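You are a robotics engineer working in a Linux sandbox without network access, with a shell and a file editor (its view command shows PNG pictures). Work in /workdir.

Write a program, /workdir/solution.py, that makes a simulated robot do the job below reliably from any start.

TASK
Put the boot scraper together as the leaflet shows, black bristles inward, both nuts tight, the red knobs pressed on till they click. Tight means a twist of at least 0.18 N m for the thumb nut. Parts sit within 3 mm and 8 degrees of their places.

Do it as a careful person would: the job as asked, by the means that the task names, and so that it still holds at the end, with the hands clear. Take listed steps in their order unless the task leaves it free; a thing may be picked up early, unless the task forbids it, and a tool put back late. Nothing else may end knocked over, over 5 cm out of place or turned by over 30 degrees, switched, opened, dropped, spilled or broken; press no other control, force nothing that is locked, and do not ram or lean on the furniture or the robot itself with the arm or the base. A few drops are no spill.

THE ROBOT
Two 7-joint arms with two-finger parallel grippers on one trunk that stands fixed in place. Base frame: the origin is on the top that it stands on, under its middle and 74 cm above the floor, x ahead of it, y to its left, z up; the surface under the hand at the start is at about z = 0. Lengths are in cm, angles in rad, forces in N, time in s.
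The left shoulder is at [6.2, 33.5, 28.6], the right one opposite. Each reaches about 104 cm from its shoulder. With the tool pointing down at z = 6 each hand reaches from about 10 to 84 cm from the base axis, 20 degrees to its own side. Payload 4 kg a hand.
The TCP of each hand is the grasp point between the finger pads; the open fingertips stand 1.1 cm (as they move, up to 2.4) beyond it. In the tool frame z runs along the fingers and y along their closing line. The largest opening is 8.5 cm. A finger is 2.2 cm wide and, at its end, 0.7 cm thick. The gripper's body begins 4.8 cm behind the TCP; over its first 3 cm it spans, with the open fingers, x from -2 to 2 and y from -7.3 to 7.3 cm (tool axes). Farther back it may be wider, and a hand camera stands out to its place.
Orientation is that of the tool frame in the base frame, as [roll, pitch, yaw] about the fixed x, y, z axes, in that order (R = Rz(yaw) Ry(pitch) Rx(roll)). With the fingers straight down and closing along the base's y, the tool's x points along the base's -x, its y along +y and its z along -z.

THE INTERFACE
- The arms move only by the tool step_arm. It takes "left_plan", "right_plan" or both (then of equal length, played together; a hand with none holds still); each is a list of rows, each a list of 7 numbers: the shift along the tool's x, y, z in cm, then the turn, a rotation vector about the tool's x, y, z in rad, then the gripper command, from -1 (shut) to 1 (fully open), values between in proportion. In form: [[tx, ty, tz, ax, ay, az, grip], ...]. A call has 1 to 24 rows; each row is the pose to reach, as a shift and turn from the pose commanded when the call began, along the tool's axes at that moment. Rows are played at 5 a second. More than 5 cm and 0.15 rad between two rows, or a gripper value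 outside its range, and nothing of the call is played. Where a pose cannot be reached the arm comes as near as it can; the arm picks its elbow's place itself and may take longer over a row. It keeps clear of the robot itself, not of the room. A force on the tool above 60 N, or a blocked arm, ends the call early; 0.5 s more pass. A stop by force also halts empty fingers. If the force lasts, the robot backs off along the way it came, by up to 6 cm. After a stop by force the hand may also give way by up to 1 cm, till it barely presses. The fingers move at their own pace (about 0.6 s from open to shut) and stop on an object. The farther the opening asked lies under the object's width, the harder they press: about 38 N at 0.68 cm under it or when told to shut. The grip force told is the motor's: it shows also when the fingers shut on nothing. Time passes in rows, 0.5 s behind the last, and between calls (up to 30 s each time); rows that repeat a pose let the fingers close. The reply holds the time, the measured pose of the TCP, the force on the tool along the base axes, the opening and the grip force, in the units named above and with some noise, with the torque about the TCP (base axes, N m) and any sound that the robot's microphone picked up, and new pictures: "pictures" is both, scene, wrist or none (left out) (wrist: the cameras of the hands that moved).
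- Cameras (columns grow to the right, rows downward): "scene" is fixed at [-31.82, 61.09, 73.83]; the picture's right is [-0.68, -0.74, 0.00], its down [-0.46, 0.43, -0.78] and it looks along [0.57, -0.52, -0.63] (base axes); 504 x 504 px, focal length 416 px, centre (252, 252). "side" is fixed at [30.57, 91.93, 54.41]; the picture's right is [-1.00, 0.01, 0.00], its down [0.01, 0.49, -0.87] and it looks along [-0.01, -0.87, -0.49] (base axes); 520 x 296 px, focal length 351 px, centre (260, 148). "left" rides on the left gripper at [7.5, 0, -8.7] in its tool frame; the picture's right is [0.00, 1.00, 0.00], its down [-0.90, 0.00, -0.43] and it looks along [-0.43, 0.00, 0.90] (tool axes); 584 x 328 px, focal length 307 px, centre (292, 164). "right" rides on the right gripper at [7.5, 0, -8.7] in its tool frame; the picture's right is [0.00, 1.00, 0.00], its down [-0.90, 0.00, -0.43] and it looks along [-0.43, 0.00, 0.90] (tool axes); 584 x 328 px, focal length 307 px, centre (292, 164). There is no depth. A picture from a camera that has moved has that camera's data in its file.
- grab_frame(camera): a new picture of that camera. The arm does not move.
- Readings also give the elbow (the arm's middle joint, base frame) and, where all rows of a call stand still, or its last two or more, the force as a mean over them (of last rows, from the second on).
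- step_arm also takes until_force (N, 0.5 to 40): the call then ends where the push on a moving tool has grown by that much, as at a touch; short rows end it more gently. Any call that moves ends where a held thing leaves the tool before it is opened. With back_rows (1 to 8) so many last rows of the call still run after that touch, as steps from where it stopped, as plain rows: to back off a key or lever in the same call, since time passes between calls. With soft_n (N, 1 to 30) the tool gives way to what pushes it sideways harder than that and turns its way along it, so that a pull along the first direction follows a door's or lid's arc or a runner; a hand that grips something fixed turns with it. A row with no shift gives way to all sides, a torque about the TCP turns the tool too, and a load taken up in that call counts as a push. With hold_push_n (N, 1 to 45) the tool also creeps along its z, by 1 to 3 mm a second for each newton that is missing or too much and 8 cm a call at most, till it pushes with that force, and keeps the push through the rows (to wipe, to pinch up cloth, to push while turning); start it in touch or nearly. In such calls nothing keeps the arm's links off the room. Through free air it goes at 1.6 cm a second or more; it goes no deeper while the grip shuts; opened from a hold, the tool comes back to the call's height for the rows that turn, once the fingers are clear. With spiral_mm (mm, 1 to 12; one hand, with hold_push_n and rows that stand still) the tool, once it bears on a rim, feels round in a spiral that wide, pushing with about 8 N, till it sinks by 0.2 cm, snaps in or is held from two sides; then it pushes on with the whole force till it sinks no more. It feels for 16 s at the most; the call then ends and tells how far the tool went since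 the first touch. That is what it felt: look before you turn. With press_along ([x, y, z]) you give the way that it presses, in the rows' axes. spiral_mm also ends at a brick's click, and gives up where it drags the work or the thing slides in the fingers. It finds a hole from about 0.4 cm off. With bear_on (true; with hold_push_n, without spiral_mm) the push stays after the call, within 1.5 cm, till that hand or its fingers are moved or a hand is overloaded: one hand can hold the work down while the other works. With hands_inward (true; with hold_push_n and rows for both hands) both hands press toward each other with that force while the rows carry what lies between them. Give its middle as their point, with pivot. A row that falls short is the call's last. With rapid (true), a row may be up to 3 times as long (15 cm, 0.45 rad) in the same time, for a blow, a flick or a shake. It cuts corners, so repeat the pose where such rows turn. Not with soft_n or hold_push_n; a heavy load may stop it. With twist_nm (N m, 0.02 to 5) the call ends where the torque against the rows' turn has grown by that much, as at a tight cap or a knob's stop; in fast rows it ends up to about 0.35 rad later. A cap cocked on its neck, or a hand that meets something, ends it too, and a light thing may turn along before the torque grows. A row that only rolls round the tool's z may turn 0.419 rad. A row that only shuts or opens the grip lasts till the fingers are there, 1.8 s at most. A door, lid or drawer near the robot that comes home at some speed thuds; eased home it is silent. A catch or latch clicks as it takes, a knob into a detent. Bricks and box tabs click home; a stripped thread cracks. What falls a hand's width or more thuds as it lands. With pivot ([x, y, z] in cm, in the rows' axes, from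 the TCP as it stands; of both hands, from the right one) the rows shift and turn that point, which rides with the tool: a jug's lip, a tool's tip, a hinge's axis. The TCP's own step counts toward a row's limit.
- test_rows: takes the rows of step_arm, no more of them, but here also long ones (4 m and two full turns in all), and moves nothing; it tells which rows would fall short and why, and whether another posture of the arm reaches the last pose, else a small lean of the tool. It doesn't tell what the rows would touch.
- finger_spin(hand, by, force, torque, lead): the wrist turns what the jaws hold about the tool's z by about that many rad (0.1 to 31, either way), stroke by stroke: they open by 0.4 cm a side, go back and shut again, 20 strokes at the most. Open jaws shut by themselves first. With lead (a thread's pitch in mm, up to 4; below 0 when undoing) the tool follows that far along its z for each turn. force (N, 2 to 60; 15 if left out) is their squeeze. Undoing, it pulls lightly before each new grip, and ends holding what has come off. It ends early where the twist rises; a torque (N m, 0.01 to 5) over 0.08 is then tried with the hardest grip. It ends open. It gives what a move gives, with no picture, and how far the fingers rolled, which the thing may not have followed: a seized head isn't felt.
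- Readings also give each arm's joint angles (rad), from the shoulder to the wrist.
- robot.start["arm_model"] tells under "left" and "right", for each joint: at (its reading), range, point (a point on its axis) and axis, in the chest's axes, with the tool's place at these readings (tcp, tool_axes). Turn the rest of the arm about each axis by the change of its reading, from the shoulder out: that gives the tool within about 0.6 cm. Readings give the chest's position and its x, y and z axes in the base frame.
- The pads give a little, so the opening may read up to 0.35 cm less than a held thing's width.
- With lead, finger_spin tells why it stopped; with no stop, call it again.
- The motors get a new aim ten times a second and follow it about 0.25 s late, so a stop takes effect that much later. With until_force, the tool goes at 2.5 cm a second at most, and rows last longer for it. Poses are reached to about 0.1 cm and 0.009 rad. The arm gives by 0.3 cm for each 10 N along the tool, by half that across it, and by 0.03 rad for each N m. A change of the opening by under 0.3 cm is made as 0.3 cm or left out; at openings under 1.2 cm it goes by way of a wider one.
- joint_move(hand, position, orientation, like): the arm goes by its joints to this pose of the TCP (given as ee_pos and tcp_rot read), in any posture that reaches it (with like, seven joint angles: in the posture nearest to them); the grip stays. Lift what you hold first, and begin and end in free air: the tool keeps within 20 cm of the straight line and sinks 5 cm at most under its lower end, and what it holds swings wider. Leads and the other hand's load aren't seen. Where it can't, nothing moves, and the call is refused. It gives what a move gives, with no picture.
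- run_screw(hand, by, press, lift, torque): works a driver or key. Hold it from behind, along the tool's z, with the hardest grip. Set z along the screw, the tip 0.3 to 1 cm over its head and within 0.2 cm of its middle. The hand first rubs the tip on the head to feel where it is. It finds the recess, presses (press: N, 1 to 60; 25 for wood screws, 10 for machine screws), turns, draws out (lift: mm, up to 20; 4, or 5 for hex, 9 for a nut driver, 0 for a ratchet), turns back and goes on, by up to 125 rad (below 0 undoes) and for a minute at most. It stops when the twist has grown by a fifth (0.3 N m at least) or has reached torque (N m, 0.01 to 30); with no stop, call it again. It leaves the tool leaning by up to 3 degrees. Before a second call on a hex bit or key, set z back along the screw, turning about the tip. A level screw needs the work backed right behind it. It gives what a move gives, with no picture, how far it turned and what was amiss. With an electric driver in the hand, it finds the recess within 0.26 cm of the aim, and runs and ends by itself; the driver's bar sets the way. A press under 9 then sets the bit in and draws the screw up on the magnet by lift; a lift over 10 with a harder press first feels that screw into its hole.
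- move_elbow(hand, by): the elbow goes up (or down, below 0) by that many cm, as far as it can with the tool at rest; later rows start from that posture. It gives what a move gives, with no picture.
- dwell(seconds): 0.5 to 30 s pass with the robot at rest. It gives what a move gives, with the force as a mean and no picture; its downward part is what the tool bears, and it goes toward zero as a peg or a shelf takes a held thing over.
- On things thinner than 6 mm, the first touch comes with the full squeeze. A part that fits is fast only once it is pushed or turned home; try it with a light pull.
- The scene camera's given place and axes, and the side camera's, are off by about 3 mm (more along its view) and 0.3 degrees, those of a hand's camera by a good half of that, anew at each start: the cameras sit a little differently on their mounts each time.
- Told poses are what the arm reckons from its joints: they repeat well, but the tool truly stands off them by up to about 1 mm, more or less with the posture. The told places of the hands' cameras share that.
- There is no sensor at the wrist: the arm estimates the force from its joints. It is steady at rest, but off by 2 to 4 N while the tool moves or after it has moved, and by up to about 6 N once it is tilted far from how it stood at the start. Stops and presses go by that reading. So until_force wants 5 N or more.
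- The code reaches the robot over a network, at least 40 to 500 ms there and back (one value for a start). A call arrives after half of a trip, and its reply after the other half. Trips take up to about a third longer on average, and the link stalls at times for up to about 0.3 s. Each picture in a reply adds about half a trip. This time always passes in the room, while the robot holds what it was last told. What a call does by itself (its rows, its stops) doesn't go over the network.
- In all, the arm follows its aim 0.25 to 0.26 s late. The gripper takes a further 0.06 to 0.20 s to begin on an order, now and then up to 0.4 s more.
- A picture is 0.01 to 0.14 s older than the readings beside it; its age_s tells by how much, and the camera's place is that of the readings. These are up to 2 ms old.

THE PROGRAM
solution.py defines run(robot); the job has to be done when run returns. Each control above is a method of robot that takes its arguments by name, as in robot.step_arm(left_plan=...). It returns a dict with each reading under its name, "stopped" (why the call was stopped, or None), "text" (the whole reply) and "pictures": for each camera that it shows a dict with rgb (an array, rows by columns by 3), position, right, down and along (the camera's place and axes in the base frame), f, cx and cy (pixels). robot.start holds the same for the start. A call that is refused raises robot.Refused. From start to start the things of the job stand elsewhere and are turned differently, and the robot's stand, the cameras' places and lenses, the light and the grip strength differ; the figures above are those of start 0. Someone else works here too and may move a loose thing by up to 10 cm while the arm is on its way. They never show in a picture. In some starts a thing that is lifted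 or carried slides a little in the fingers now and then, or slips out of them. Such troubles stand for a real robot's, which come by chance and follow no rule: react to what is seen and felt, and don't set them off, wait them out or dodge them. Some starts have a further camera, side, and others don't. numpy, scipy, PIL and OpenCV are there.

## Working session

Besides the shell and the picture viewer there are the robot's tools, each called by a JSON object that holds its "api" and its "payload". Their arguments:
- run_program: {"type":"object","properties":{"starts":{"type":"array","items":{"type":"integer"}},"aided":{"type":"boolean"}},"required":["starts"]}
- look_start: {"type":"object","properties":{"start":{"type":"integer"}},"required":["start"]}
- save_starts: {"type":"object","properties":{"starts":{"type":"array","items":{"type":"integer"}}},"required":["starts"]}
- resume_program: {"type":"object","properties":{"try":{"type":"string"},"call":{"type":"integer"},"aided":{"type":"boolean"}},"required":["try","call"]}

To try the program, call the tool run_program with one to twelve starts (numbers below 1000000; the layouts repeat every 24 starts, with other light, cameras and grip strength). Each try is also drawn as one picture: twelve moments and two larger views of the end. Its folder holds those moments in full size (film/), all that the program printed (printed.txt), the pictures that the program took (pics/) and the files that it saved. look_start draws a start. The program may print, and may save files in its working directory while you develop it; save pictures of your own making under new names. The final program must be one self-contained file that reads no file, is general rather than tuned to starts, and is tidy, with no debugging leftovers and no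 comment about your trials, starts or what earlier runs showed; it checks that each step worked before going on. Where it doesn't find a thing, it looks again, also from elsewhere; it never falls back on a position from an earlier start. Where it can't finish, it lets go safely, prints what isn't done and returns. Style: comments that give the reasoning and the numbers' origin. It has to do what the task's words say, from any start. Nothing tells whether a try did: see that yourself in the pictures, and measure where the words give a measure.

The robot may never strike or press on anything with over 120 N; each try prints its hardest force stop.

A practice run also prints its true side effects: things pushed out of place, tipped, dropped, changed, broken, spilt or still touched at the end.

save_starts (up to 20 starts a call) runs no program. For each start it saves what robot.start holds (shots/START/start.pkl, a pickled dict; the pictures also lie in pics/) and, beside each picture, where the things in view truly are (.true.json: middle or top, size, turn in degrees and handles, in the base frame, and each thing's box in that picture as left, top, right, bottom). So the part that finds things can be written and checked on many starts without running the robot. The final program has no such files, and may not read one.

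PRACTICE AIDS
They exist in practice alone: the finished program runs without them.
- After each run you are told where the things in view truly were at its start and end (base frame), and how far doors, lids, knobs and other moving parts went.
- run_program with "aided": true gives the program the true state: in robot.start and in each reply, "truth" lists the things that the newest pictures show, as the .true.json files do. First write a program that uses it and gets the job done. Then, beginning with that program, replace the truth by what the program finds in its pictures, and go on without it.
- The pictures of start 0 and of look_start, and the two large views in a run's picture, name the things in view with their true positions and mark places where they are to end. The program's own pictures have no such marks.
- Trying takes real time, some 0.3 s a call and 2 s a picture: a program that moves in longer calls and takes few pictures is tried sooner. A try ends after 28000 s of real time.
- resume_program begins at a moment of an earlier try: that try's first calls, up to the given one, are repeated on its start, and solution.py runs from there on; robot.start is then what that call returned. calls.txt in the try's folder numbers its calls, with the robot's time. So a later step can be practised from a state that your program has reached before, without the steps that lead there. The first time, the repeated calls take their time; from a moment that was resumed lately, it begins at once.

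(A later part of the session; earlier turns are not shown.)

{"api": "run_program", "payload": {"starts": [0,22,4,5,6,1], "aided": true}}

```text
start 0: the program ran to its end; ended at 2493 s after 1343 calls; force stops 0; side effects: none; picture: runs/016_start0/film.png
truly, at the start (base frame, cm): sole brush middle [29.5, 38.4, 3.4], turned 104.0 degrees; sole brush middle [13.7, 33.9, 1.6], turned -174.0 degrees; sole brush middle [27.0, 46.0, 3.4], turned -90.0 degrees; clamp bar middle [40.0, 38.0, 3.5], turned -90.0 degrees; clamp bar middle [45.5, 38.0, 3.5], turned 90.0 degrees; side brush middle [31.1, -15.2, 2.9], turned -39.0 degrees; side brush middle [32.0, -31.8, 2.9], turned 157.0 degrees; side brush middle [41.7, -12.5, 2.9], turned 180.0 degrees; side brush middle [44.4, -25.9, 2.9], turned -142.0 degrees; thumb nut middle [12.5, -7.6, 0.8], turned 113.0 degrees; red knob middle [15.6, -21.9, 1.1], turned -69.0 degrees; thumb nut middle [12.2, -26.9, 0.8], turned -121.0 degrees; red knob middle [13.9, -12.6, 1.1], turned 131.0 degrees; boot scraper leaflet middle [61.3, 11.0, 13.3], turned -90.0 degrees; blue football shirt middle [31.6, 65.0, 4.2], its own corners (two of the hem, then the upper outer ends) [[25.2, 65.7, 0.6], [33.1, 67.4, 0.5], [34.4, 57.6, 3.0], [26.1, 70.1, 0.5]], the middle of its top edge [40.9, 59.0, 0.6], 15% lying open; small laundry basket middle [31.5, 64.5, 4.3], turned -90.0 degrees
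truly, at the end (base frame, cm): sole brush middle [34.1, 5.8, 4.6], turned -90.0 degrees; sole brush middle [34.1, 15.8, 4.6], turned -90.0 degrees; sole brush middle [34.2, 10.9, 4.6], turned -90.0 degrees; clamp bar middle [26.2, 10.9, 4.9], turned -90.0 degrees; clamp bar middle [42.1, 10.8, 4.9], turned 90.0 degrees; side brush middle [34.0, 0.0, 12.5], turned 90.0 degrees; side brush middle [34.1, 21.7, 12.5], turned -90.0 degrees; side brush middle [34.2, 21.7, 9.1], turned -90.0 degrees; side brush middle [34.1, -0.1, 9.1], turned 90.0 degrees; thumb nut middle [42.5, 10.9, 4.5], turned 100.0 degrees; red knob middle [34.1, -1.3, 15.4], turned -46.0 degrees; thumb nut middle [25.7, 10.9, 4.5], turned -33.0 degrees; red knob middle [34.1, 23.1, 15.4], turned 57.0 degrees; blue football shirt middle [31.6, 65.0, 4.2], its own corners (two of the hem, then the upper outer ends) [[25.2, 65.7, 0.6], [33.1, 67.4, 0.5], [34.4, 57.6, 3.0], [26.1, 70.1, 0.5]], the middle of its top edge [40.9, 59.0, 0.6], 15% lying open; small laundry basket middle [31.5, 64.5, 4.3], turned -90.0 degrees
Setback: a sole brush won't go onto its seat.
Setback: no clear way for the left arm.
Setback: a sole brush slipped from the fingers.
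Setback: the fingers didn't shut on the sole brush.
Setback: a sole brush slipped from the fingers.
Setback: a sole brush slipped from the fingers.
Setback: a side brush slipped from the fingers.
Setback: a red knob slipped from the fingers.
The boot scraper is put together.
Traceback (most recent call last):
  File "solution.py", line 2171, in run
    try: _run(robot)
         ~~~~^^^^^^^
  File "solution.py", line 2083, in run
    print('Not done: %s.' % ', '.join(left) if left else 'The boot scraper is put together.')
    ~~~~~^^^^^^^^^^^^^^^^^^^^^^^^^^^^^^^^^^^^^^^^^^^^^^^^^^^^^^^^^^^^^^^^^^^^^^^^^^^^^^^^^^^^
  File "solution.py", line 2165, in print
    if 'file' not in k and _S['setbacks']==9: raise RuntimeError('too many setbacks')
                                              ^^^^^^^^^^^^^^^^^^^^^^^^^^^^^^^^^^^^^^^
RuntimeError: too many setbacks

sim 2493 real 3100

start 22: the program ran to its end; ended at 1751 s after 921 calls; force stops 0; side effects: none; picture: runs/016_start22/film.png
truly, at the start (base frame, cm): sole brush middle [13.6, 6.3, 3.0], turned 111.0 degrees; sole brush middle [18.7, 23.0, 3.4], turned 102.0 degrees; sole brush middle [23.4, 35.2, 3.4], turned 5.0 degrees; clamp bar middle [40.0, 28.0, 3.5], turned -90.0 degrees; clamp bar middle [45.5, 28.0, 3.5], turned 90.0 degrees; side brush middle [30.2, -22.5, 2.9], turned -180.0 degrees; side brush middle [30.2, -36.5, 2.9], turned -180.0 degrees; side brush middle [42.8, -32.4, 2.9], turned -74.0 degrees; side brush middle [46.7, -44.5, 2.6], turned -136.0 degrees; thumb nut middle [12.2, -19.9, 0.8], turned 166.0 degrees; red knob middle [21.5, -32.0, 2.3], turned -90.0 degrees; thumb nut middle [15.4, -37.9, 1.3], turned -96.0 degrees; red knob middle [15.4, -29.8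, 1.3], turned 91.0 degrees; boot scraper leaflet middle [61.3, 1.0, 13.3], turned -90.0 degrees; boot scraper base middle [34.0, 1.0, 8.3], turned -90.0 degrees; boot scraper board middle [34.0, 1.0, 1.0], turned -90.0 degrees
truly, at the end (base frame, cm): sole brush middle [35.5, 1.3, 4.6], turned 85.0 degrees; sole brush middle [29.3, 31.9, 3.4], turned -154.0 degrees; sole brush middle [35.0, -3.7, 4.6], turned -95.0 degrees; clamp bar middle [40.3, 28.0, 3.5], turned -90.0 degrees; clamp bar middle [45.9, 28.0, 3.5], turned 90.0 degrees; side brush middle [30.4, -22.5, 2.9], turned 180.0 degrees; side brush middle [30.3, -36.5, 2.9], turned 180.0 degrees; side brush middle [43.0, -32.4, 2.9], turned -75.0 degrees; side brush middle [46.8, -44.7, 2.6], turned -136.0 degrees; thumb nut middle [12.2, -19.9, 0.8], turned 166.0 degrees; red knob middle [21.7, -31.9, 2.3], turned -90.0 degrees; thumb nut middle [15.4, -37.9, 1.3], turned -96.0 degrees; red knob middle [15.4, -29.8, 1.3], turned 91.0 degrees; blue football shirt middle [31.6, 55.0, 4.2], its own corners (two of the hem, then the upper outer ends) [[25.2, 55.7, 0.6], [33.1, 57.4, 0.5], [34.4, 47.6, 3.0], [26.1, 60.1, 0.5]], the middle of its top edge [40.9, 49.0, 0.6], 15% lying open; small laundry basket middle [31.5, 54.5, 4.3], turned -90.0 degrees
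Setback: a sole brush doesn't sit in its place.
Setback: a sole brush slipped from the fingers.
Setback: a sole brush won't go onto its seat.
Setback: a sole brush slipped from the fingers.
Setback: a sole brush won't go onto its seat.
Setback: something has been moved.
Not done: put on a sole brush, put on a clamp bar, put on a clamp bar, put on a thumb nut, put on a thumb nut, put on a side brush, put on a side brush, put on a side brush, put on a side brush, put on a red knob, put on a red knob.
sim 1751 real 2115

start 4: the program ran to its end; ended at 1376 s after 808 calls; force stops 0; side effects: none; picture: runs/016_start4/film.png
truly, at the start (base frame, cm): sole brush middle [27.0, 22.0, 3.4], turned -90.0 degrees; sole brush middle [27.0, 29.0, 3.4], turned -90.0 degrees; sole brush middle [27.0, 36.0, 3.4], turned -90.0 degrees; clamp bar middle [39.9, 28.0, 3.5], turned -90.0 degrees; clamp bar middle [45.5, 28.0, 3.5], turned 90.0 degrees; side brush middle [30.2, -22.5, 2.9], turned -180.0 degrees; side brush middle [32.4, -39.7, 2.9], turned -15.0 degrees; side brush middle [40.3, -25.9, 2.9], turned -77.0 degrees; side brush middle [48.1, -36.0, 2.9], turned -87.0 degrees; thumb nut middle [17.7, -20.0, 2.0], turned -113.0 degrees; red knob middle [23.8, -33.0, 2.3], turned 17.0 degrees; thumb nut middle [16.0, -30.6, 1.3], turned -3.0 degrees; red knob middle [18.5, -26.1, 2.3], turned 91.0 degrees; boot scraper leaflet middle [61.3, 1.0, 13.3], turned -90.0 degrees; boot scraper base middle [34.0, 1.0, 8.3], turned -90.0 degrees; boot scraper board middle [34.0, 1.0, 1.0], turned -90.0 degrees
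truly, at the end (base frame, cm): sole brush middle [34.1, 1.0, 4.6], turned -90.0 degrees; sole brush middle [34.1, -4.0, 4.6], turned 90.0 degrees; sole brush middle [34.0, 6.0, 4.6], turned -90.0 degrees; clamp bar middle [26.1, 1.1, 4.9], turned -90.0 degrees; clamp bar middle [42.0, 0.9, 4.9], turned 90.0 degrees; side brush middle [34.0, -9.9, 12.5], turned 90.0 degrees; side brush middle [34.0, -9.9, 9.1], turned 90.0 degrees; side brush middle [34.0, 11.9, 12.5], turned -90.0 degrees; side brush middle [34.0, 11.9, 9.1], turned -91.0 degrees; thumb nut middle [42.4, 1.0, 4.5], turned -155.0 degrees; red knob middle [34.0, 13.2, 15.4], turned 7.0 degrees; thumb nut middle [25.6, 1.0, 4.5], turned 79.0 degrees; red knob middle [34.0, -11.2, 15.4], turned 108.0 degrees; blue football shirt middle [31.6, 55.0, 4.2], its own corners (two of the hem, then the upper outer ends) [[25.2, 55.7, 0.6], [33.1, 57.4, 0.5], [34.4, 47.6, 3.0], [26.0, 60.1, 0.5]], the middle of its top edge [40.8, 49.0, 0.6], 15% lying open; small laundry basket middle [31.5, 54.5, 4.3], turned -90.0 degrees
Setback: a thumb nut slipped from the fingers.
Setback: the fingers didn't shut on the side brush.
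Setback: no clear way for the left arm.
The boot scraper is put together.
sim 1376 real 2078

start 5: the program ran to its end; ended at 1396 s after 807 calls; force stops 0; side effects: none; picture: runs/016_start5/film.png
truly, at the start (base frame, cm): sole brush middle [18.0, 3.2, 3.4], turned 168.0 degrees; sole brush middle [27.0, 29.0, 3.4], turned -90.0 degrees; sole brush middle [27.0, 36.0, 3.4], turned -90.0 degrees; clamp bar middle [39.9, 28.0, 3.5], turned -90.0 degrees; clamp bar middle [45.5, 28.0, 3.5], turned 90.0 degrees; side brush middle [33.4, -22.4, 2.9], turned 176.0 degrees; side brush middle [35.5, -38.3, 2.9], turned -178.0 degrees; side brush middle [45.9, -30.1, 2.9], turned -147.0 degrees; side brush middle [47.9, -41.4, 2.9], turned 79.0 degrees; thumb nut middle [14.9, -18.5, 0.8], turned -46.0 degrees; red knob middle [12.3, -38.0, 1.1], turned -101.0 degrees; thumb nut middle [20.9, -22.5, 2.0], turned 84.0 degrees; red knob middle [14.6, -28.5, 1.3], turned -80.0 degrees; boot scraper leaflet middle [61.3, 1.0, 13.3], turned -90.0 degrees; boot scraper base middle [34.0, 1.0, 8.3], turned -90.0 degrees; boot scraper board middle [34.0, 1.0, 1.0], turned -90.0 degrees
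truly, at the end (base frame, cm): sole brush middle [34.1, 6.0, 4.6], turned -90.0 degrees; sole brush middle [34.1, 1.0, 4.6], turned -90.0 degrees; sole brush middle [34.1, -4.0, 4.6], turned 90.0 degrees; clamp bar middle [42.0, 1.0, 4.9], turned 90.0 degrees; clamp bar middle [26.1, 1.0, 4.9], turned -90.0 degrees; side brush middle [34.0, -9.9, 12.5], turned 90.0 degrees; side brush middle [34.1, 11.9, 9.1], turned -90.0 degrees; side brush middle [34.0, 11.9, 12.5], turned -90.0 degrees; side brush middle [34.0, -9.9, 9.1], turned 90.0 degrees; thumb nut middle [42.4, 1.0, 4.5], turned 11.0 degrees; red knob middle [34.0, 13.2, 15.4], turned 87.0 degrees; thumb nut middle [25.6, 1.0, 4.5], turned 33.0 degrees; red knob middle [34.0, -11.2, 15.4], turned -173.0 degrees; blue football shirt middle [31.6, 55.0, 4.2], its own corners (two of the hem, then the upper outer ends) [[25.2, 55.7, 0.6], [33.1, 57.4, 0.5], [34.4, 47.6, 3.0], [26.0, 60.1, 0.5]], the middle of its top edge [40.8, 49.0, 0.6], 15% lying open; small laundry basket middle [31.5, 54.5, 4.3], turned -90.0 degrees
Setback: the fingers didn't shut on the thumb nut.
The boot scraper is put together.
sim 1396 real 1937

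start 6: the program ran to its end; ended at 1476 s after 776 calls; force stops 0; side effects: none; picture: runs/016_start6/film.png
truly, at the start (base frame, cm): sole brush middle [13.6, 14.9, 3.0], turned -84.0 degrees; sole brush middle [27.0, 39.0, 3.4], turned -90.0 degrees; sole brush middle [27.0, 46.0, 3.4], turned -90.0 degrees; clamp bar middle [39.9, 38.0, 3.5], turned -90.0 degrees; clamp bar middle [45.5, 38.0, 3.5], turned 90.0 degrees; side brush middle [30.2, -12.5, 2.9], turned -180.0 degrees; side brush middle [35.2, -32.2, 2.9], turned 153.0 degrees; side brush middle [52.2, -20.8, 2.7], turned -43.0 degrees; side brush middle [47.7, -33.9, 2.7], turned -58.0 degrees; thumb nut middle [21.5, -10.0, 2.3], turned -90.0 degrees; red knob middle [15.8, -23.0, 1.6], turned -42.0 degrees; thumb nut middle [15.1, -31.3, 0.8], turned -56.0 degrees; red knob middle [23.2, -22.8, 2.3], turned 26.0 degrees; boot scraper leaflet middle [61.3, 11.0, 13.3], turned -90.0 degrees; boot scraper base middle [34.0, 11.0, 8.3], turned -90.0 degrees; boot scraper board middle [34.0, 11.0, 1.0], turned -90.0 degrees
truly, at the end (base frame, cm): sole brush middle [34.1, 11.1, 4.6], turned -90.0 degrees; sole brush middle [33.9, 16.1, 4.6], turned -90.0 degrees; sole brush middle [34.0, 6.1, 4.6], turned 90.0 degrees; clamp bar middle [26.1, 11.1, 4.9], turned -90.0 degrees; clamp bar middle [41.9, 11.1, 4.9], turned 90.0 degrees; side brush middle [34.0, 22.0, 9.1], turned -90.0 degrees; side brush middle [34.0, 0.2, 9.1], turned 90.0 degrees; side brush middle [34.0, 21.9, 12.5], turned -91.0 degrees; side brush middle [34.1, 0.2, 12.5], turned 90.0 degrees; thumb nut middle [25.6, 11.1, 4.5], turned -117.0 degrees; red knob middle [34.0, -1.1, 15.4], turned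 38.0 degrees; thumb nut middle [42.4, 11.1, 4.5], turned -20.0 degrees; red knob middle [34.0, 23.3, 15.4], turned -35.0 degrees; blue football shirt middle [31.6, 65.0, 4.2], its own corners (two of the hem, then the upper outer ends) [[25.2, 65.7, 0.6], [33.1, 67.4, 0.5], [34.4, 57.6, 3.0], [26.0, 70.1, 0.5]], the middle of its top edge [40.8, 59.0, 0.6], 15% lying open; small laundry basket middle [31.5, 64.5, 4.3], turned -90.0 degrees
Setback: something has been moved.
The boot scraper is put together.
sim 1476 real 2310

start 1: the program ran to its end; ended at 1629 s after 958 calls; force stops 0; side effects: none; picture: runs/016_start1/film.png
truly, at the start (base frame, cm): sole brush middle [56.7, 12.8, 3.4], turned -108.0 degrees; sole brush middle [81.5, 12.3, 3.4], turned 51.0 degrees; sole brush middle [70.7, 4.3, 3.4], turned 3.0 degrees; clamp bar middle [78.0, -10.0, 3.5], turned 180.0 degrees; clamp bar middle [78.0, -15.5, 3.5], turned 0.0 degrees; side brush middle [23.0, -0.9, 2.9], turned -178.0 degrees; side brush middle [13.5, -0.2, 2.9], turned 90.0 degrees; side brush middle [13.1, -22.3, 2.4], turned 88.0 degrees; side brush middle [11.3, -11.1, 2.9], turned -79.0 degrees; thumb nut middle [31.2, 7.8, 2.1], turned 166.0 degrees; red knob middle [19.9, 9.2, 2.3], turned -7.0 degrees; thumb nut middle [12.9, 12.1, 2.0], turned -171.0 degrees; red knob middle [9.4, 16.7, 1.1], turned -131.0 degrees; boot scraper base middle [51.0, -4.0, 8.3], turned 180.0 degrees; boot scraper board middle [51.0, -4.0, 1.0], turned 180.0 degrees; boot scraper leaflet middle [51.0, -31.3, 13.3], turned 180.0 degrees
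truly, at the end (base frame, cm): sole brush middle [51.0, -4.0, 4.6], turned 180.0 degrees; sole brush middle [46.1, -3.9, 4.6], turned 0.0 degrees; sole brush middle [56.0, -3.8, 4.6], turned 0.0 degrees; clamp bar middle [51.0, 4.0, 4.9], turned -180.0 degrees; clamp bar middle [51.1, -11.8, 4.9], turned 0.0 degrees; side brush middle [62.0, -3.8, 9.1], turned -180.0 degrees; side brush middle [61.9, -3.9, 12.5], turned 180.0 degrees; side brush middle [40.2, -3.9, 12.5], turned 0.0 degrees; side brush middle [40.1, -3.8, 9.1], turned 0.0 degrees; thumb nut middle [51.0, 4.5, 4.5], turned 120.0 degrees; red knob middle [63.2, -3.8, 15.4], turned -60.0 degrees; thumb nut middle [51.1, -12.3, 4.5], turned 120.0 degrees; red knob middle [38.8, -3.9, 15.4], turned 171.0 degrees; boot scraper leaflet middle [51.0, -31.3, 13.3], turned 180.0 degrees
Setback: something has been moved.
Setback: a sole brush slipped from the fingers.
Setback: a sole brush doesn't sit in its place.
Setback: a nut doesn't get tight.
The boot scraper is put together.
sim 1628 real 2481
```

```bash
cd /workdir && grep -v " joint \| view " runs/016_start22/log.txt | cut -c1-235 | head -150
```

```text
   0.0 survey 
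  27.1    survey -> base [34.07  0.92  0.  ] missing [0, 0, 0, 0, 0] cpu 9.7
  27.1 examine sole brush at [-15.2  22.    3.4] tilt 1
  46.0    examine -> sole brush at [-15.4  22.1   3.3] tilt 0 err [-0.05  0.03 -0.11] tilt 0/0 cpu 0.8
  46.0 take sole brush left slant 20 open +1.4 hold [-3.8   0.    3.21]
  48.4       step_ l 2 {} [19.29 16.16 16.7 ] F [-1.2 -1.7  0.8] Mz -0.03 gap 4.51 
  57.9       step_ l 2 {'until_force': 12} [23.26 23.99  6.72] F [-0.4 -1.1  0.8] Mz 0.22 gap 4.51 
  59.5       step_ l 5 {'until_force': 12} [22.44 23.93  4.28] F [-2.1  0.   1.3] Mz 0.36 gap 4.51 
  60.9       step_ l 2 {} [22.44 23.93  4.28] F [-1.9 -1.3  1.9] Mz 0.3 gap 3.25 
  61.9       step_ l 2 {'until_force': 15} [22.44 23.94  5.34] F [-0.2 -2.2 -0.2] Mz 0.22 gap 3.25 
  65.3       step_ l 9 {'until_force': 15} [24.79 24.18 11.93] F [-1.7 -0.7 -0.7] Mz 0.17 gap 3.25 
  65.3    hand: ev 1688/1719 edges 0.64 of 904 key 1.7 shows True slid by [-0.04 -0.   -0.3 ] [-0.39 -2.49  0.07]
  65.3    in hand moved [-0.06 -0.02 -0.06] [-0.42  0.05 -0.32] err [-0.01  0.1  -0.06] tilt 1/1
  71.7 insert seat 0 left slant 20 open +0.9
  71.7    hand: ev 1774/1783 edges 0.68 of 908 key 1.9 shows True slid by [0.04 0.01 0.18] [-0.49  1.55  0.04]
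  71.7    in hand moved [-0.   -0.01  0.06] [-0.06  1.39 -0.22] err [ 0.05  0.04 -0.09] tilt 1/1
  71.7    base_in -> [-0.03  0.14 -0.09 -0.08 -0.06 -0.08] cpu 0.0
  73.6       step_ l 1 {'until_force': 12} [37.96  1.01  7.08] F [-1.4 -1.6  0.4] Mz 0.47 gap 3.25 
  73.6    hand: ev 1750/1777 edges 0.64 of 875 key 1.9 shows True slid by [-0.02 -0.01 -0.22] [-0.16 -1.72  0.12]
  73.6    in hand moved [ 0.04  0.01 -0.06] [ 0.16 -0.6   0.48] err [ 0.12  0.08 -0.04] tilt 1/2
  73.6    base_in -> [-0.05  0.13 -0.11  0.05 -0.08 -0.04] cpu 0.0
  74.8       step_ l 1 {'until_force': 12} [37.84  1.    6.61] F [-2.1 -1.5  0.5] Mz 0.33 gap 3.25 
  76.6       step_ l 5 {'until_force': 8.0} [37.79  0.99  5.69] F [-0.7  0.1  3. ] Mz 0.29 gap 3.18 stopped in row 5 (left hand): the force on the tool changed by as much as was asked; the commanded pose now lies on the row's line, as 
  78.2       step_ l 5 {'hold_push_n': 10} [37.79  0.97  5.69] F [-3.5 -0.9  7.3] Mz 0.23 gap 3.18 
  78.2    insert -> True off [-0.14  0.1   0.2 ] cpu 0.6
  80.3       step_ l 2 {} [37.79  0.97  5.68] F [-2.9 -1.8  1. ] Mz 0.26 gap 4.13 
  83.3       step_ l 7 {'until_force': 20} [37.8   0.98 11.36] F [-0.4 -2.1  1.8] Mz 0.27 gap 4.13 
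  85.8    base_in -> [ 0.02  0.13 -0.12  0.08 -0.29 -0.18] cpu 0.1
  85.8    confirm [-0.07 -0.05  0.48  0.41  4.04  0.37] True 2
  88.5    base_in -> [-0.01  0.13 -0.12  0.03 -0.19 -0.1 ] cpu 0.1
  88.5    confirm [-0.05 -0.04  0.5   0.56  3.95  0.28] True 3
  93.1    base_in -> [-0.02  0.13 -0.13  0.03 -0.19 -0.14] cpu 0.2
  93.1    confirm [-0.05 -0.04  0.49  0.19  3.86  0.35] True 4
  93.1    confirm -> False sole brush err [ 0.17  0.02 -0.5 ] tilt 0/4 cpu 1.5
  93.1    fit SETBACK a sole brush doesn't sit in its place
  93.1    move SETBACK a sole brush doesn't sit in its place
  93.1 PRINT Setback: a sole brush doesn't sit in its place.
  93.1 survey 
 114.0    survey -> base [34.15  0.99  0.  ] missing [0, 0, 0, 0, 0] cpu 9.1
 114.0 examine sole brush at [-0.1 -0.1  5.1] tilt 3
 128.4    examine -> sole brush at [-0.2 -0.1  5.1] tilt 4 err [0.07 0.04 0.05] tilt 4/4 cpu 1.0
 128.4 take sole brush right slant 4 open +1.4 hold [-3.    0.    2.97]
 131.0       step_ r 2 {} [36.09  4.89 19.33] F [0.3 0.2 0.9] Mz -0.2 gap 4.51 
 138.2       step_ r 2 {'until_force': 12} [31.15  0.87  8.6 ] F [ 0.2 -0.1 -0.1] Mz 0.19 gap 4.51 
 139.8       step_ r 5 {'until_force': 12} [31.05  0.93  6.15] F [-0.8 -0.2  0.2] Mz 0.17 gap 4.51 
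 141.1       step_ r 2 {} [31.04  0.97  6.15] F [0.2 0.8 0.3] Mz 0.07 gap 3.18 
 142.3       step_ r 2 {'until_force': 15} [31.04  0.87  7.75] F [-0.3 -1.3 -0.8] Mz -0.03 gap 3.18 
 144.1       step_ r 9 {'until_force': 15} [31.21  0.99 10.76] F [-1.2  0.   0. ] Mz -0.15 gap 0.00 stopped in row 5 (right hand): the held thing left the tool; the commanded pose is now the measured one
 144.1    take SETBACK a sole brush slipped from the fingers
 144.1    move SETBACK a sole brush slipped from the fingers
 144.1 PRINT Setback: a sole brush slipped from the fingers.
 144.1 survey 
 165.3    survey -> base [34.17  1.17  0.  ] missing [0, 0, 0, 0, 0] cpu 11.3
 165.3 examine sole brush at [-0.1 -0.   5. ] tilt 4
 182.6    examine -> sole brush at [-0.3 -0.1  5.2] tilt 4 err [-0.02  0.07  0.07] tilt 4/4 cpu 1.0
 182.6 take sole brush right slant 4 open +1.4 hold [-3.    0.    2.97]
 185.1       step_ r 2 {} [34.02  4.67 19.46] F [ 0.3 -0.6  1.7] Mz -0.03 gap 4.55 
 192.5       step_ r 2 {'until_force': 12} [37.28  1.05  8.26] F [ 0.4 -1.1  0.6] Mz 0.19 gap 4.55 
 194.2       step_ r 5 {'until_force': 12} [36.98  1.04  5.59] F [ 0.4 -1.5  1.4] Mz 0.09 gap 4.55 
 196.1       step_ r 2 {} [36.97  1.05  5.64] F [-1.2 -0.6  0.1] Mz 0.07 gap 3.18 
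 197.4       step_ r 2 {'until_force': 15} [37.1   1.08  7.25] F [-0.4 -1.  -0.9] Mz -0.12 gap 3.18 
 200.9       step_ r 9 {'until_force': 15} [37.74  1.06 14.09] F [ 1.6 -0.5 -1.3] Mz -0.11 gap 3.18 
 200.9    hand: ev 1608/1643 edges 0.75 of 896 key 1.5 shows True slid by [ 0.06  0.01 -0.24] [ 0.17 -1.28 -0.01]
 200.9    in hand moved [-0.03  0.   -0.07] [ 0.12  0.96 -0.16] err [ 0.01 -0.03  0.04] tilt 5/4
 203.0 insert seat 0 right slant 1 open +0.9
 203.0    hand: ev 1740/1771 edges 0.76 of 896 key 1.8 shows True slid by [ 0.05  0.02 -0.21] [ 0.12 -1.05 -0.14]
 203.0    in hand moved [0.   0.02 0.  ] [ 0.1  -0.27  0.02] err [ 0.05 -0.03  0.09] tilt 0/1
 203.0    base_in -> [-0.07 -0.15  0.    0.1  -0.07 -0.03] cpu 0.0
 204.9       step_ r 1 {'until_force': 12} [37.13  1.02  6.92] F [-0.6 -1.  -0.4] Mz 0.22 gap 3.18 
 204.9    hand: ev 1786/1821 edges 0.79 of 898 key 1.9 shows True slid by [ 0.06  0.01 -0.24] [-0.03 -1.25 -0.08]
 204.9    in hand moved [ 0.   -0.01 -0.01] [ 0.04  0.04 -0.  ] err [0.04 0.01 0.12] tilt 0/1
 204.9    base_in -> [-0.07 -0.16  0.04  0.04 -0.14  0.01] cpu 0.0
 206.2       step_ r 1 {'until_force': 12} [37.04  1.02  6.58] F [ 0.  -0.1  0.4] Mz 0.27 gap 3.18 
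 208.1       step_ r 5 {'until_force': 8.0} [37.08  1.04  5.31] F [ 0.2 -0.4  1.7] Mz 0.18 gap 3.18 stopped in row 5 (right hand): the force on the tool changed by as much as was asked; the commanded pose now lies on the row's line, as
 209.7       step_ r 5 {'hold_push_n': 10} [37.09  1.05  5.3 ] F [ 0.7 -0.8 10.1] Mz 0.32 gap 3.18 
 209.7    insert -> True off [-0.07 -0.12  0.09] cpu 0.7
 211.5       step_ r 2 {} [37.05  1.02  5.3 ] F [ 0.7 -0.8  0.6] Mz 0.13 gap 4.13 
 214.5       step_ r 7 {'until_force': 20} [37.04  1.03 10.86] F [-0.3  0.1 -0.2] Mz -0.11 gap 4.13 
 217.6    base_in -> [-0.13 -0.16 -0.04  0.24 -0.07  0.06] cpu 0.1
 217.6    confirm [ 0.05  0.03  0.03 -0.99  0.19  0.01] True 2
 217.6    confirm -> True sole brush err [ 0.07  0.17 -0.  ] tilt 0/0 cpu 0.3
 217.6 examine sole brush at [-10.8  34.3   3.4] tilt 1
 232.3    examine -> sole brush at [-10.7  34.1   3.2] tilt 0 err [ 0.06  0.03 -0.15] tilt 0/0 cpu 0.6
 232.3 take sole brush right slant 0 open +1.4 hold [-3.    0.    2.97]
 234.6       step_ r 2 {} [ 21.99 -60.71  40.02] F [-0.5 -0.3  0.1] Mz 0.07 gap 4.51 
 252.7       step_ r 2 {'until_force': 12} [23.76 32.19  6.63] F [ 0.1 -1.   0.7] Mz 0.27 gap 4.51 
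 254.4       step_ r 5 {'until_force': 12} [23.77 32.21  4.13] F [0.4 0.  1.4] Mz 0.25 gap 4.51 
 256.3       step_ r 2 {} [23.74 32.2   4.09] F [-1.  -1.1  1.7] Mz 0.17 gap 3.18 
 257.3       step_ r 2 {'until_force': 15} [23.74 32.26  5.12] F [ 0.2 -1.1 -0.2] Mz -0.09 gap 3.18 
 260.7       step_ r 9 {'until_force': 15} [23.71 32.26 12.08] F [-0.7 -0.1  0.1] Mz 0.01 gap 3.18 
 260.7    hand: ev 1398/1417 edges 0.76 of 887 key 1.7 shows True slid by [ 0.07 -0.01 -0.27] [-0.07 -1.31  0.13]
 260.7    in hand moved [-0.02 -0.03 -0.04] [ 0.06 -0.15 -0.61] err [ 0.02 -0.02 -0.07] tilt 0/0
 270.6 insert seat 1 right slant 0 open +0.6
 270.6    hand: ev 1753/1747 edges 0.71 of 880 key 1.9 shows True slid by [ 0.02  0.   -0.07] [-0.02 -0.2  -0.02]
 270.6    in hand moved [ 0.02  0.02 -0.02] [-0.07  2.21  0.57] err [0.03 0.02 0.13] tilt 2/3
 270.6    base_in -> [-0.06 -0.14 -0.01  0.   -0.39  0.03] cpu 0.0
 272.4       step_ r 1 {'until_force': 12} [37.18 -3.93  6.88] F [-0.4 -0.1  0. ] Mz 0.1 gap 3.18 
 272.4    hand: ev 1746/1794 edges 0.74 of 893 key 1.8 shows True slid by [ 0.06  0.   -0.27] [ 0.03 -1.36 -0.02]
 272.4    in hand moved [-0.02  0.02 -0.03] [0.18 0.14 0.12] err [0.03 0.06 0.19] tilt 0/1
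 272.4    base_in -> [-0.09 -0.13 -0.01  0.07 -0.31  0.06] cpu 0.0
 273.7       step_ r 1 {'until_force': 12} [37.11 -3.99  6.47] F [ 0.1  0.1 -0.3] Mz 0.14 gap 3.18 
 275.6       step_ r 5 {'until_force': 8.0} [37.14 -3.96  5.33] F [ 0.1 -0.8  1.4] Mz 0.09 gap 3.18 stopped in row 5 (right hand): the force on the tool changed by as much as was asked; the commanded pose now lies on the row's line, as
 277.3       step_ r 5 {'hold_push_n': 10} [37.15 -3.96  5.29] F [-1.5 -1.5  9.9] Mz 0.22 gap 3.18 
 277.3    insert -> True off [-0.04 -0.08 -0.06] cpu 0.6
 278.9       step_ r 2 {} [37.15 -3.96  5.29] F [-1.  -0.7 -0.6] Mz 0.15 gap 3.85 
 281.9       step_ r 6 {'until_force': 20} [37.08 -3.96 10.96] F [0.2 0.  0. ] Mz -0.13 gap 3.85 
 284.3    base_in -> [-0.11 -0.13 -0.01  0.11 -0.24 -0.01] cpu 0.1
 284.3    confirm [ 0.04 -0.02  0.02 -0.9   0.06  0.56] True 2
 284.3    confirm -> True sole brush err [ 0.07  0.17 -0.  ] tilt 0/0 cpu 0.3
 284.3 examine sole brush at [-20.7   5.2   3. ] tilt 6
 289.2    examine -> sole brush at [-20.5   5.1   3. ] tilt 6 err [0.05 0.01 0.06] tilt 6/6 cpu 0.8
 289.2 take sole brush right slant 6 open +1.4 hold [-3.    0.    2.97]
 291.5       step_ r 2 {} [17.    6.41 17.45] F [-0.5 -0.4  0.5] Mz -0.03 gap 4.51 
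 296.2       step_ r 2 {'until_force': 12} [16.07  7.41  6.7 ] F [-0.4 -0.1  0.9] Mz 0.2 gap 4.51 
 297.8       step_ r 5 {'until_force': 12} [16.39  7.34  4.19] F [-0.6 -0.3  1.4] Mz 0.06 gap 4.51 
 299.7       step_ r 2 {} [16.4   7.37  4.23] F [-0.6  0.   0.7] Mz 0.12 gap 3.18 
 301.1       step_ r 3 {'until_force': 15} [16.38  7.46  6.01] F [-0.2  0.   1.7] Mz 0.01 gap 3.18 
 304.5       step_ r 9 {'until_force': 15} [15.61  7.37 12.94] F [ 0.6  0.1 -0.7] Mz 0.01 gap 3.18 
 304.5    hand: ev 1471/1479 edges 0.80 of 881 key 1.7 shows True slid by [ 0.04  0.01 -0.19] [ 0.   -1.11 -0.12]
 304.5    in hand moved [-0.15 -0.   -0.04] [ 0.14 -0.26 -0.33] err [-0.03 -0.02  0.15] tilt 7/7
 307.1 insert seat 2 right slant 0 open +0.6
 307.1    hand: ev 1412/1528 edges 0.51 of 887 key 1.4 shows False slid by [-0.17  0.02 -0.19] [ 0.27 -1.34 -0.15]
 307.1    in hand moved [0.17 0.01 0.  ] [0.16 0.23 0.11] err [0.22 0.08 0.02] tilt 0/0
 307.1    base_in -> [ 0.02  0.18 -0.07  0.09 -0.02 -1.5 ] cpu 0.0
 309.1       step_ r 1 {'until_force': 12} [37.18  6.23  7.15] F [-1.5  0.8  1.9] Mz 0.2 gap 3.18 
 309.1    hand: ev 1527/1528 edges 0.76 of 882 key 1.7 shows True slid by [ 0.02  0.01 -0.1 ] [ 0.13 -0.7  -0.06]
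 309.1    in hand moved [-0.14 -0.    0.02] [-0.09 -0.28 -0.11] err [0.05 0.01 0.1 ] tilt 1/1
 309.1    base_in -> [ 0.02  0.16 -0.03 -0.18 -0.07 -1.27] cpu 0.0
 310.4       step_ r 1 {'until_force': 12} [37.4   6.32  6.73] F [-1.4 -1.1  4.2] Mz 0.26 gap 3.18 
 311.7       step_ r 5 {'until_force': 8.0} [37.47  6.26  6.55] F [-0.5 -1.2  0.4] Mz 0.12 gap 3.18 stopped in row 3 (right hand): the force on the tool changed by as much as was asked; the commanded pose now lies on the row's line, as
 313.3       step_ r 5 {'hold_push_n': 10} [37.48  6.24  6.54] F [-1.4 -4.1  9.7] Mz 0.09 gap 3.18 
 324.1       step_ r 3 {'hold_push_n': 12, 'spiral_mm': 3} [37.79  6.14  6.07] F [-1.  -0.5  0.6] Mz 0.03 gap 3.18 the right tool went since the first touch: [0.32, -0.09, -0.48] | stopped in row 3 (right hand): it sank and bears again
 325.2       step_ r 3 {'until_force': 8.0} [37.8   6.15  6.07] F [-0.7 -0.4  1.1] Mz 0.06 gap 3.18 stopped in row 3 (right hand): the force on the tool changed by as much as was asked; the commanded pose now lies on the row's line, as
 326.9       step_ r 5 {'hold_push_n': 10} [37.83  6.15  6.06] F [-1.9 -2.3  8.6] Mz 0.01 gap 3.18 
 343.8       step_ r 3 {'hold_push_n': 12, 'spiral_mm': 3} [37.58  6.22  6.01] F [ 1.3 -2.1  9.5] Mz 0.28 gap 3.18 the right tool went since the first touch: [-0.25, 0.04, -0.04]
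 345.0       step_ r 3 {'until_force': 8.0} [37.48  6.2   6.02] F [0.5 0.4 1.8] Mz 0.13 gap 3.18 stopped in row 3 (right hand): the force on the tool changed by as much as was asked; the commanded pose now lies on the row's line, as fa
 346.6       step_ r 5 {'hold_push_n': 10} [37.46  6.2   6.  ] F [-0.3 -1.4  9.3] Mz 0.13 gap 3.18 
 363.4       step_ r 3 {'hold_push_n': 12, 'spiral_mm': 3} [37.59  6.16  5.95] F [4.9 4.6 5.9] Mz 0.4 gap 3.18 the right tool went since the first touch: [0.13, -0.02, -0.05]
 363.4    insert -> False off [0.28 0.   0.59] cpu 0.9
 365.1       step_ r 3 {'until_force': 25} [37.25  5.73  8.07] F [ 1.   0.6 -1. ] Mz -0.11 gap 3.18 
 365.1    hand: ev 1304/1433 edges 0.57 of 859 key 1.2 shows False slid by [ 0.74 -0.02 -1.73] [  0.12 -14.88   0.25]
 365.1    in hand moved [ 0.06 -0.01  0.01] [-0.4  -4.5   0.14] err [-0.15  0.06 -0.56] tilt 3/8
 367.1 insert seat 2 right slant 5 open +0.6
 367.1    hand: ev 1334/1495 edges 0.52 of 866 key 1.3 shows False slid by [ 0.7  -0.01 -1.66] [ -0.54 -15.55  -0.05]
 367.1    in hand moved [ 0.67 -0.   -1.63] [ -0.21 -14.38   0.07] err [ 0.51 -0.02  1.09] tilt 14/6
 367.1    base_in -> [ 0.06  0.11 -0.1   0.13  0.01 -1.61] cpu 0.0
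 367.1    insert -> False off [-0.    0.    3.21] cpu 0.3
 368.5       step_ r 1 {'until_force': 25} [37.13  6.16  8.86] F [-1.  -0.7  0.4] Mz -0.01 gap 3.18 
 368.5    hand: ev 1480/1485 edges 0.81 of 750 key 1.2 shows True slid by [ 0.19  0.   -0.4 ] [ 0.11 -2.27  0.  ]
 368.5    in hand moved [ 0.03 -0.   -0.  ] [-0.11 -0.07 -0.01] err [ 0.52 -0.02  1.12] tilt 15/6
```

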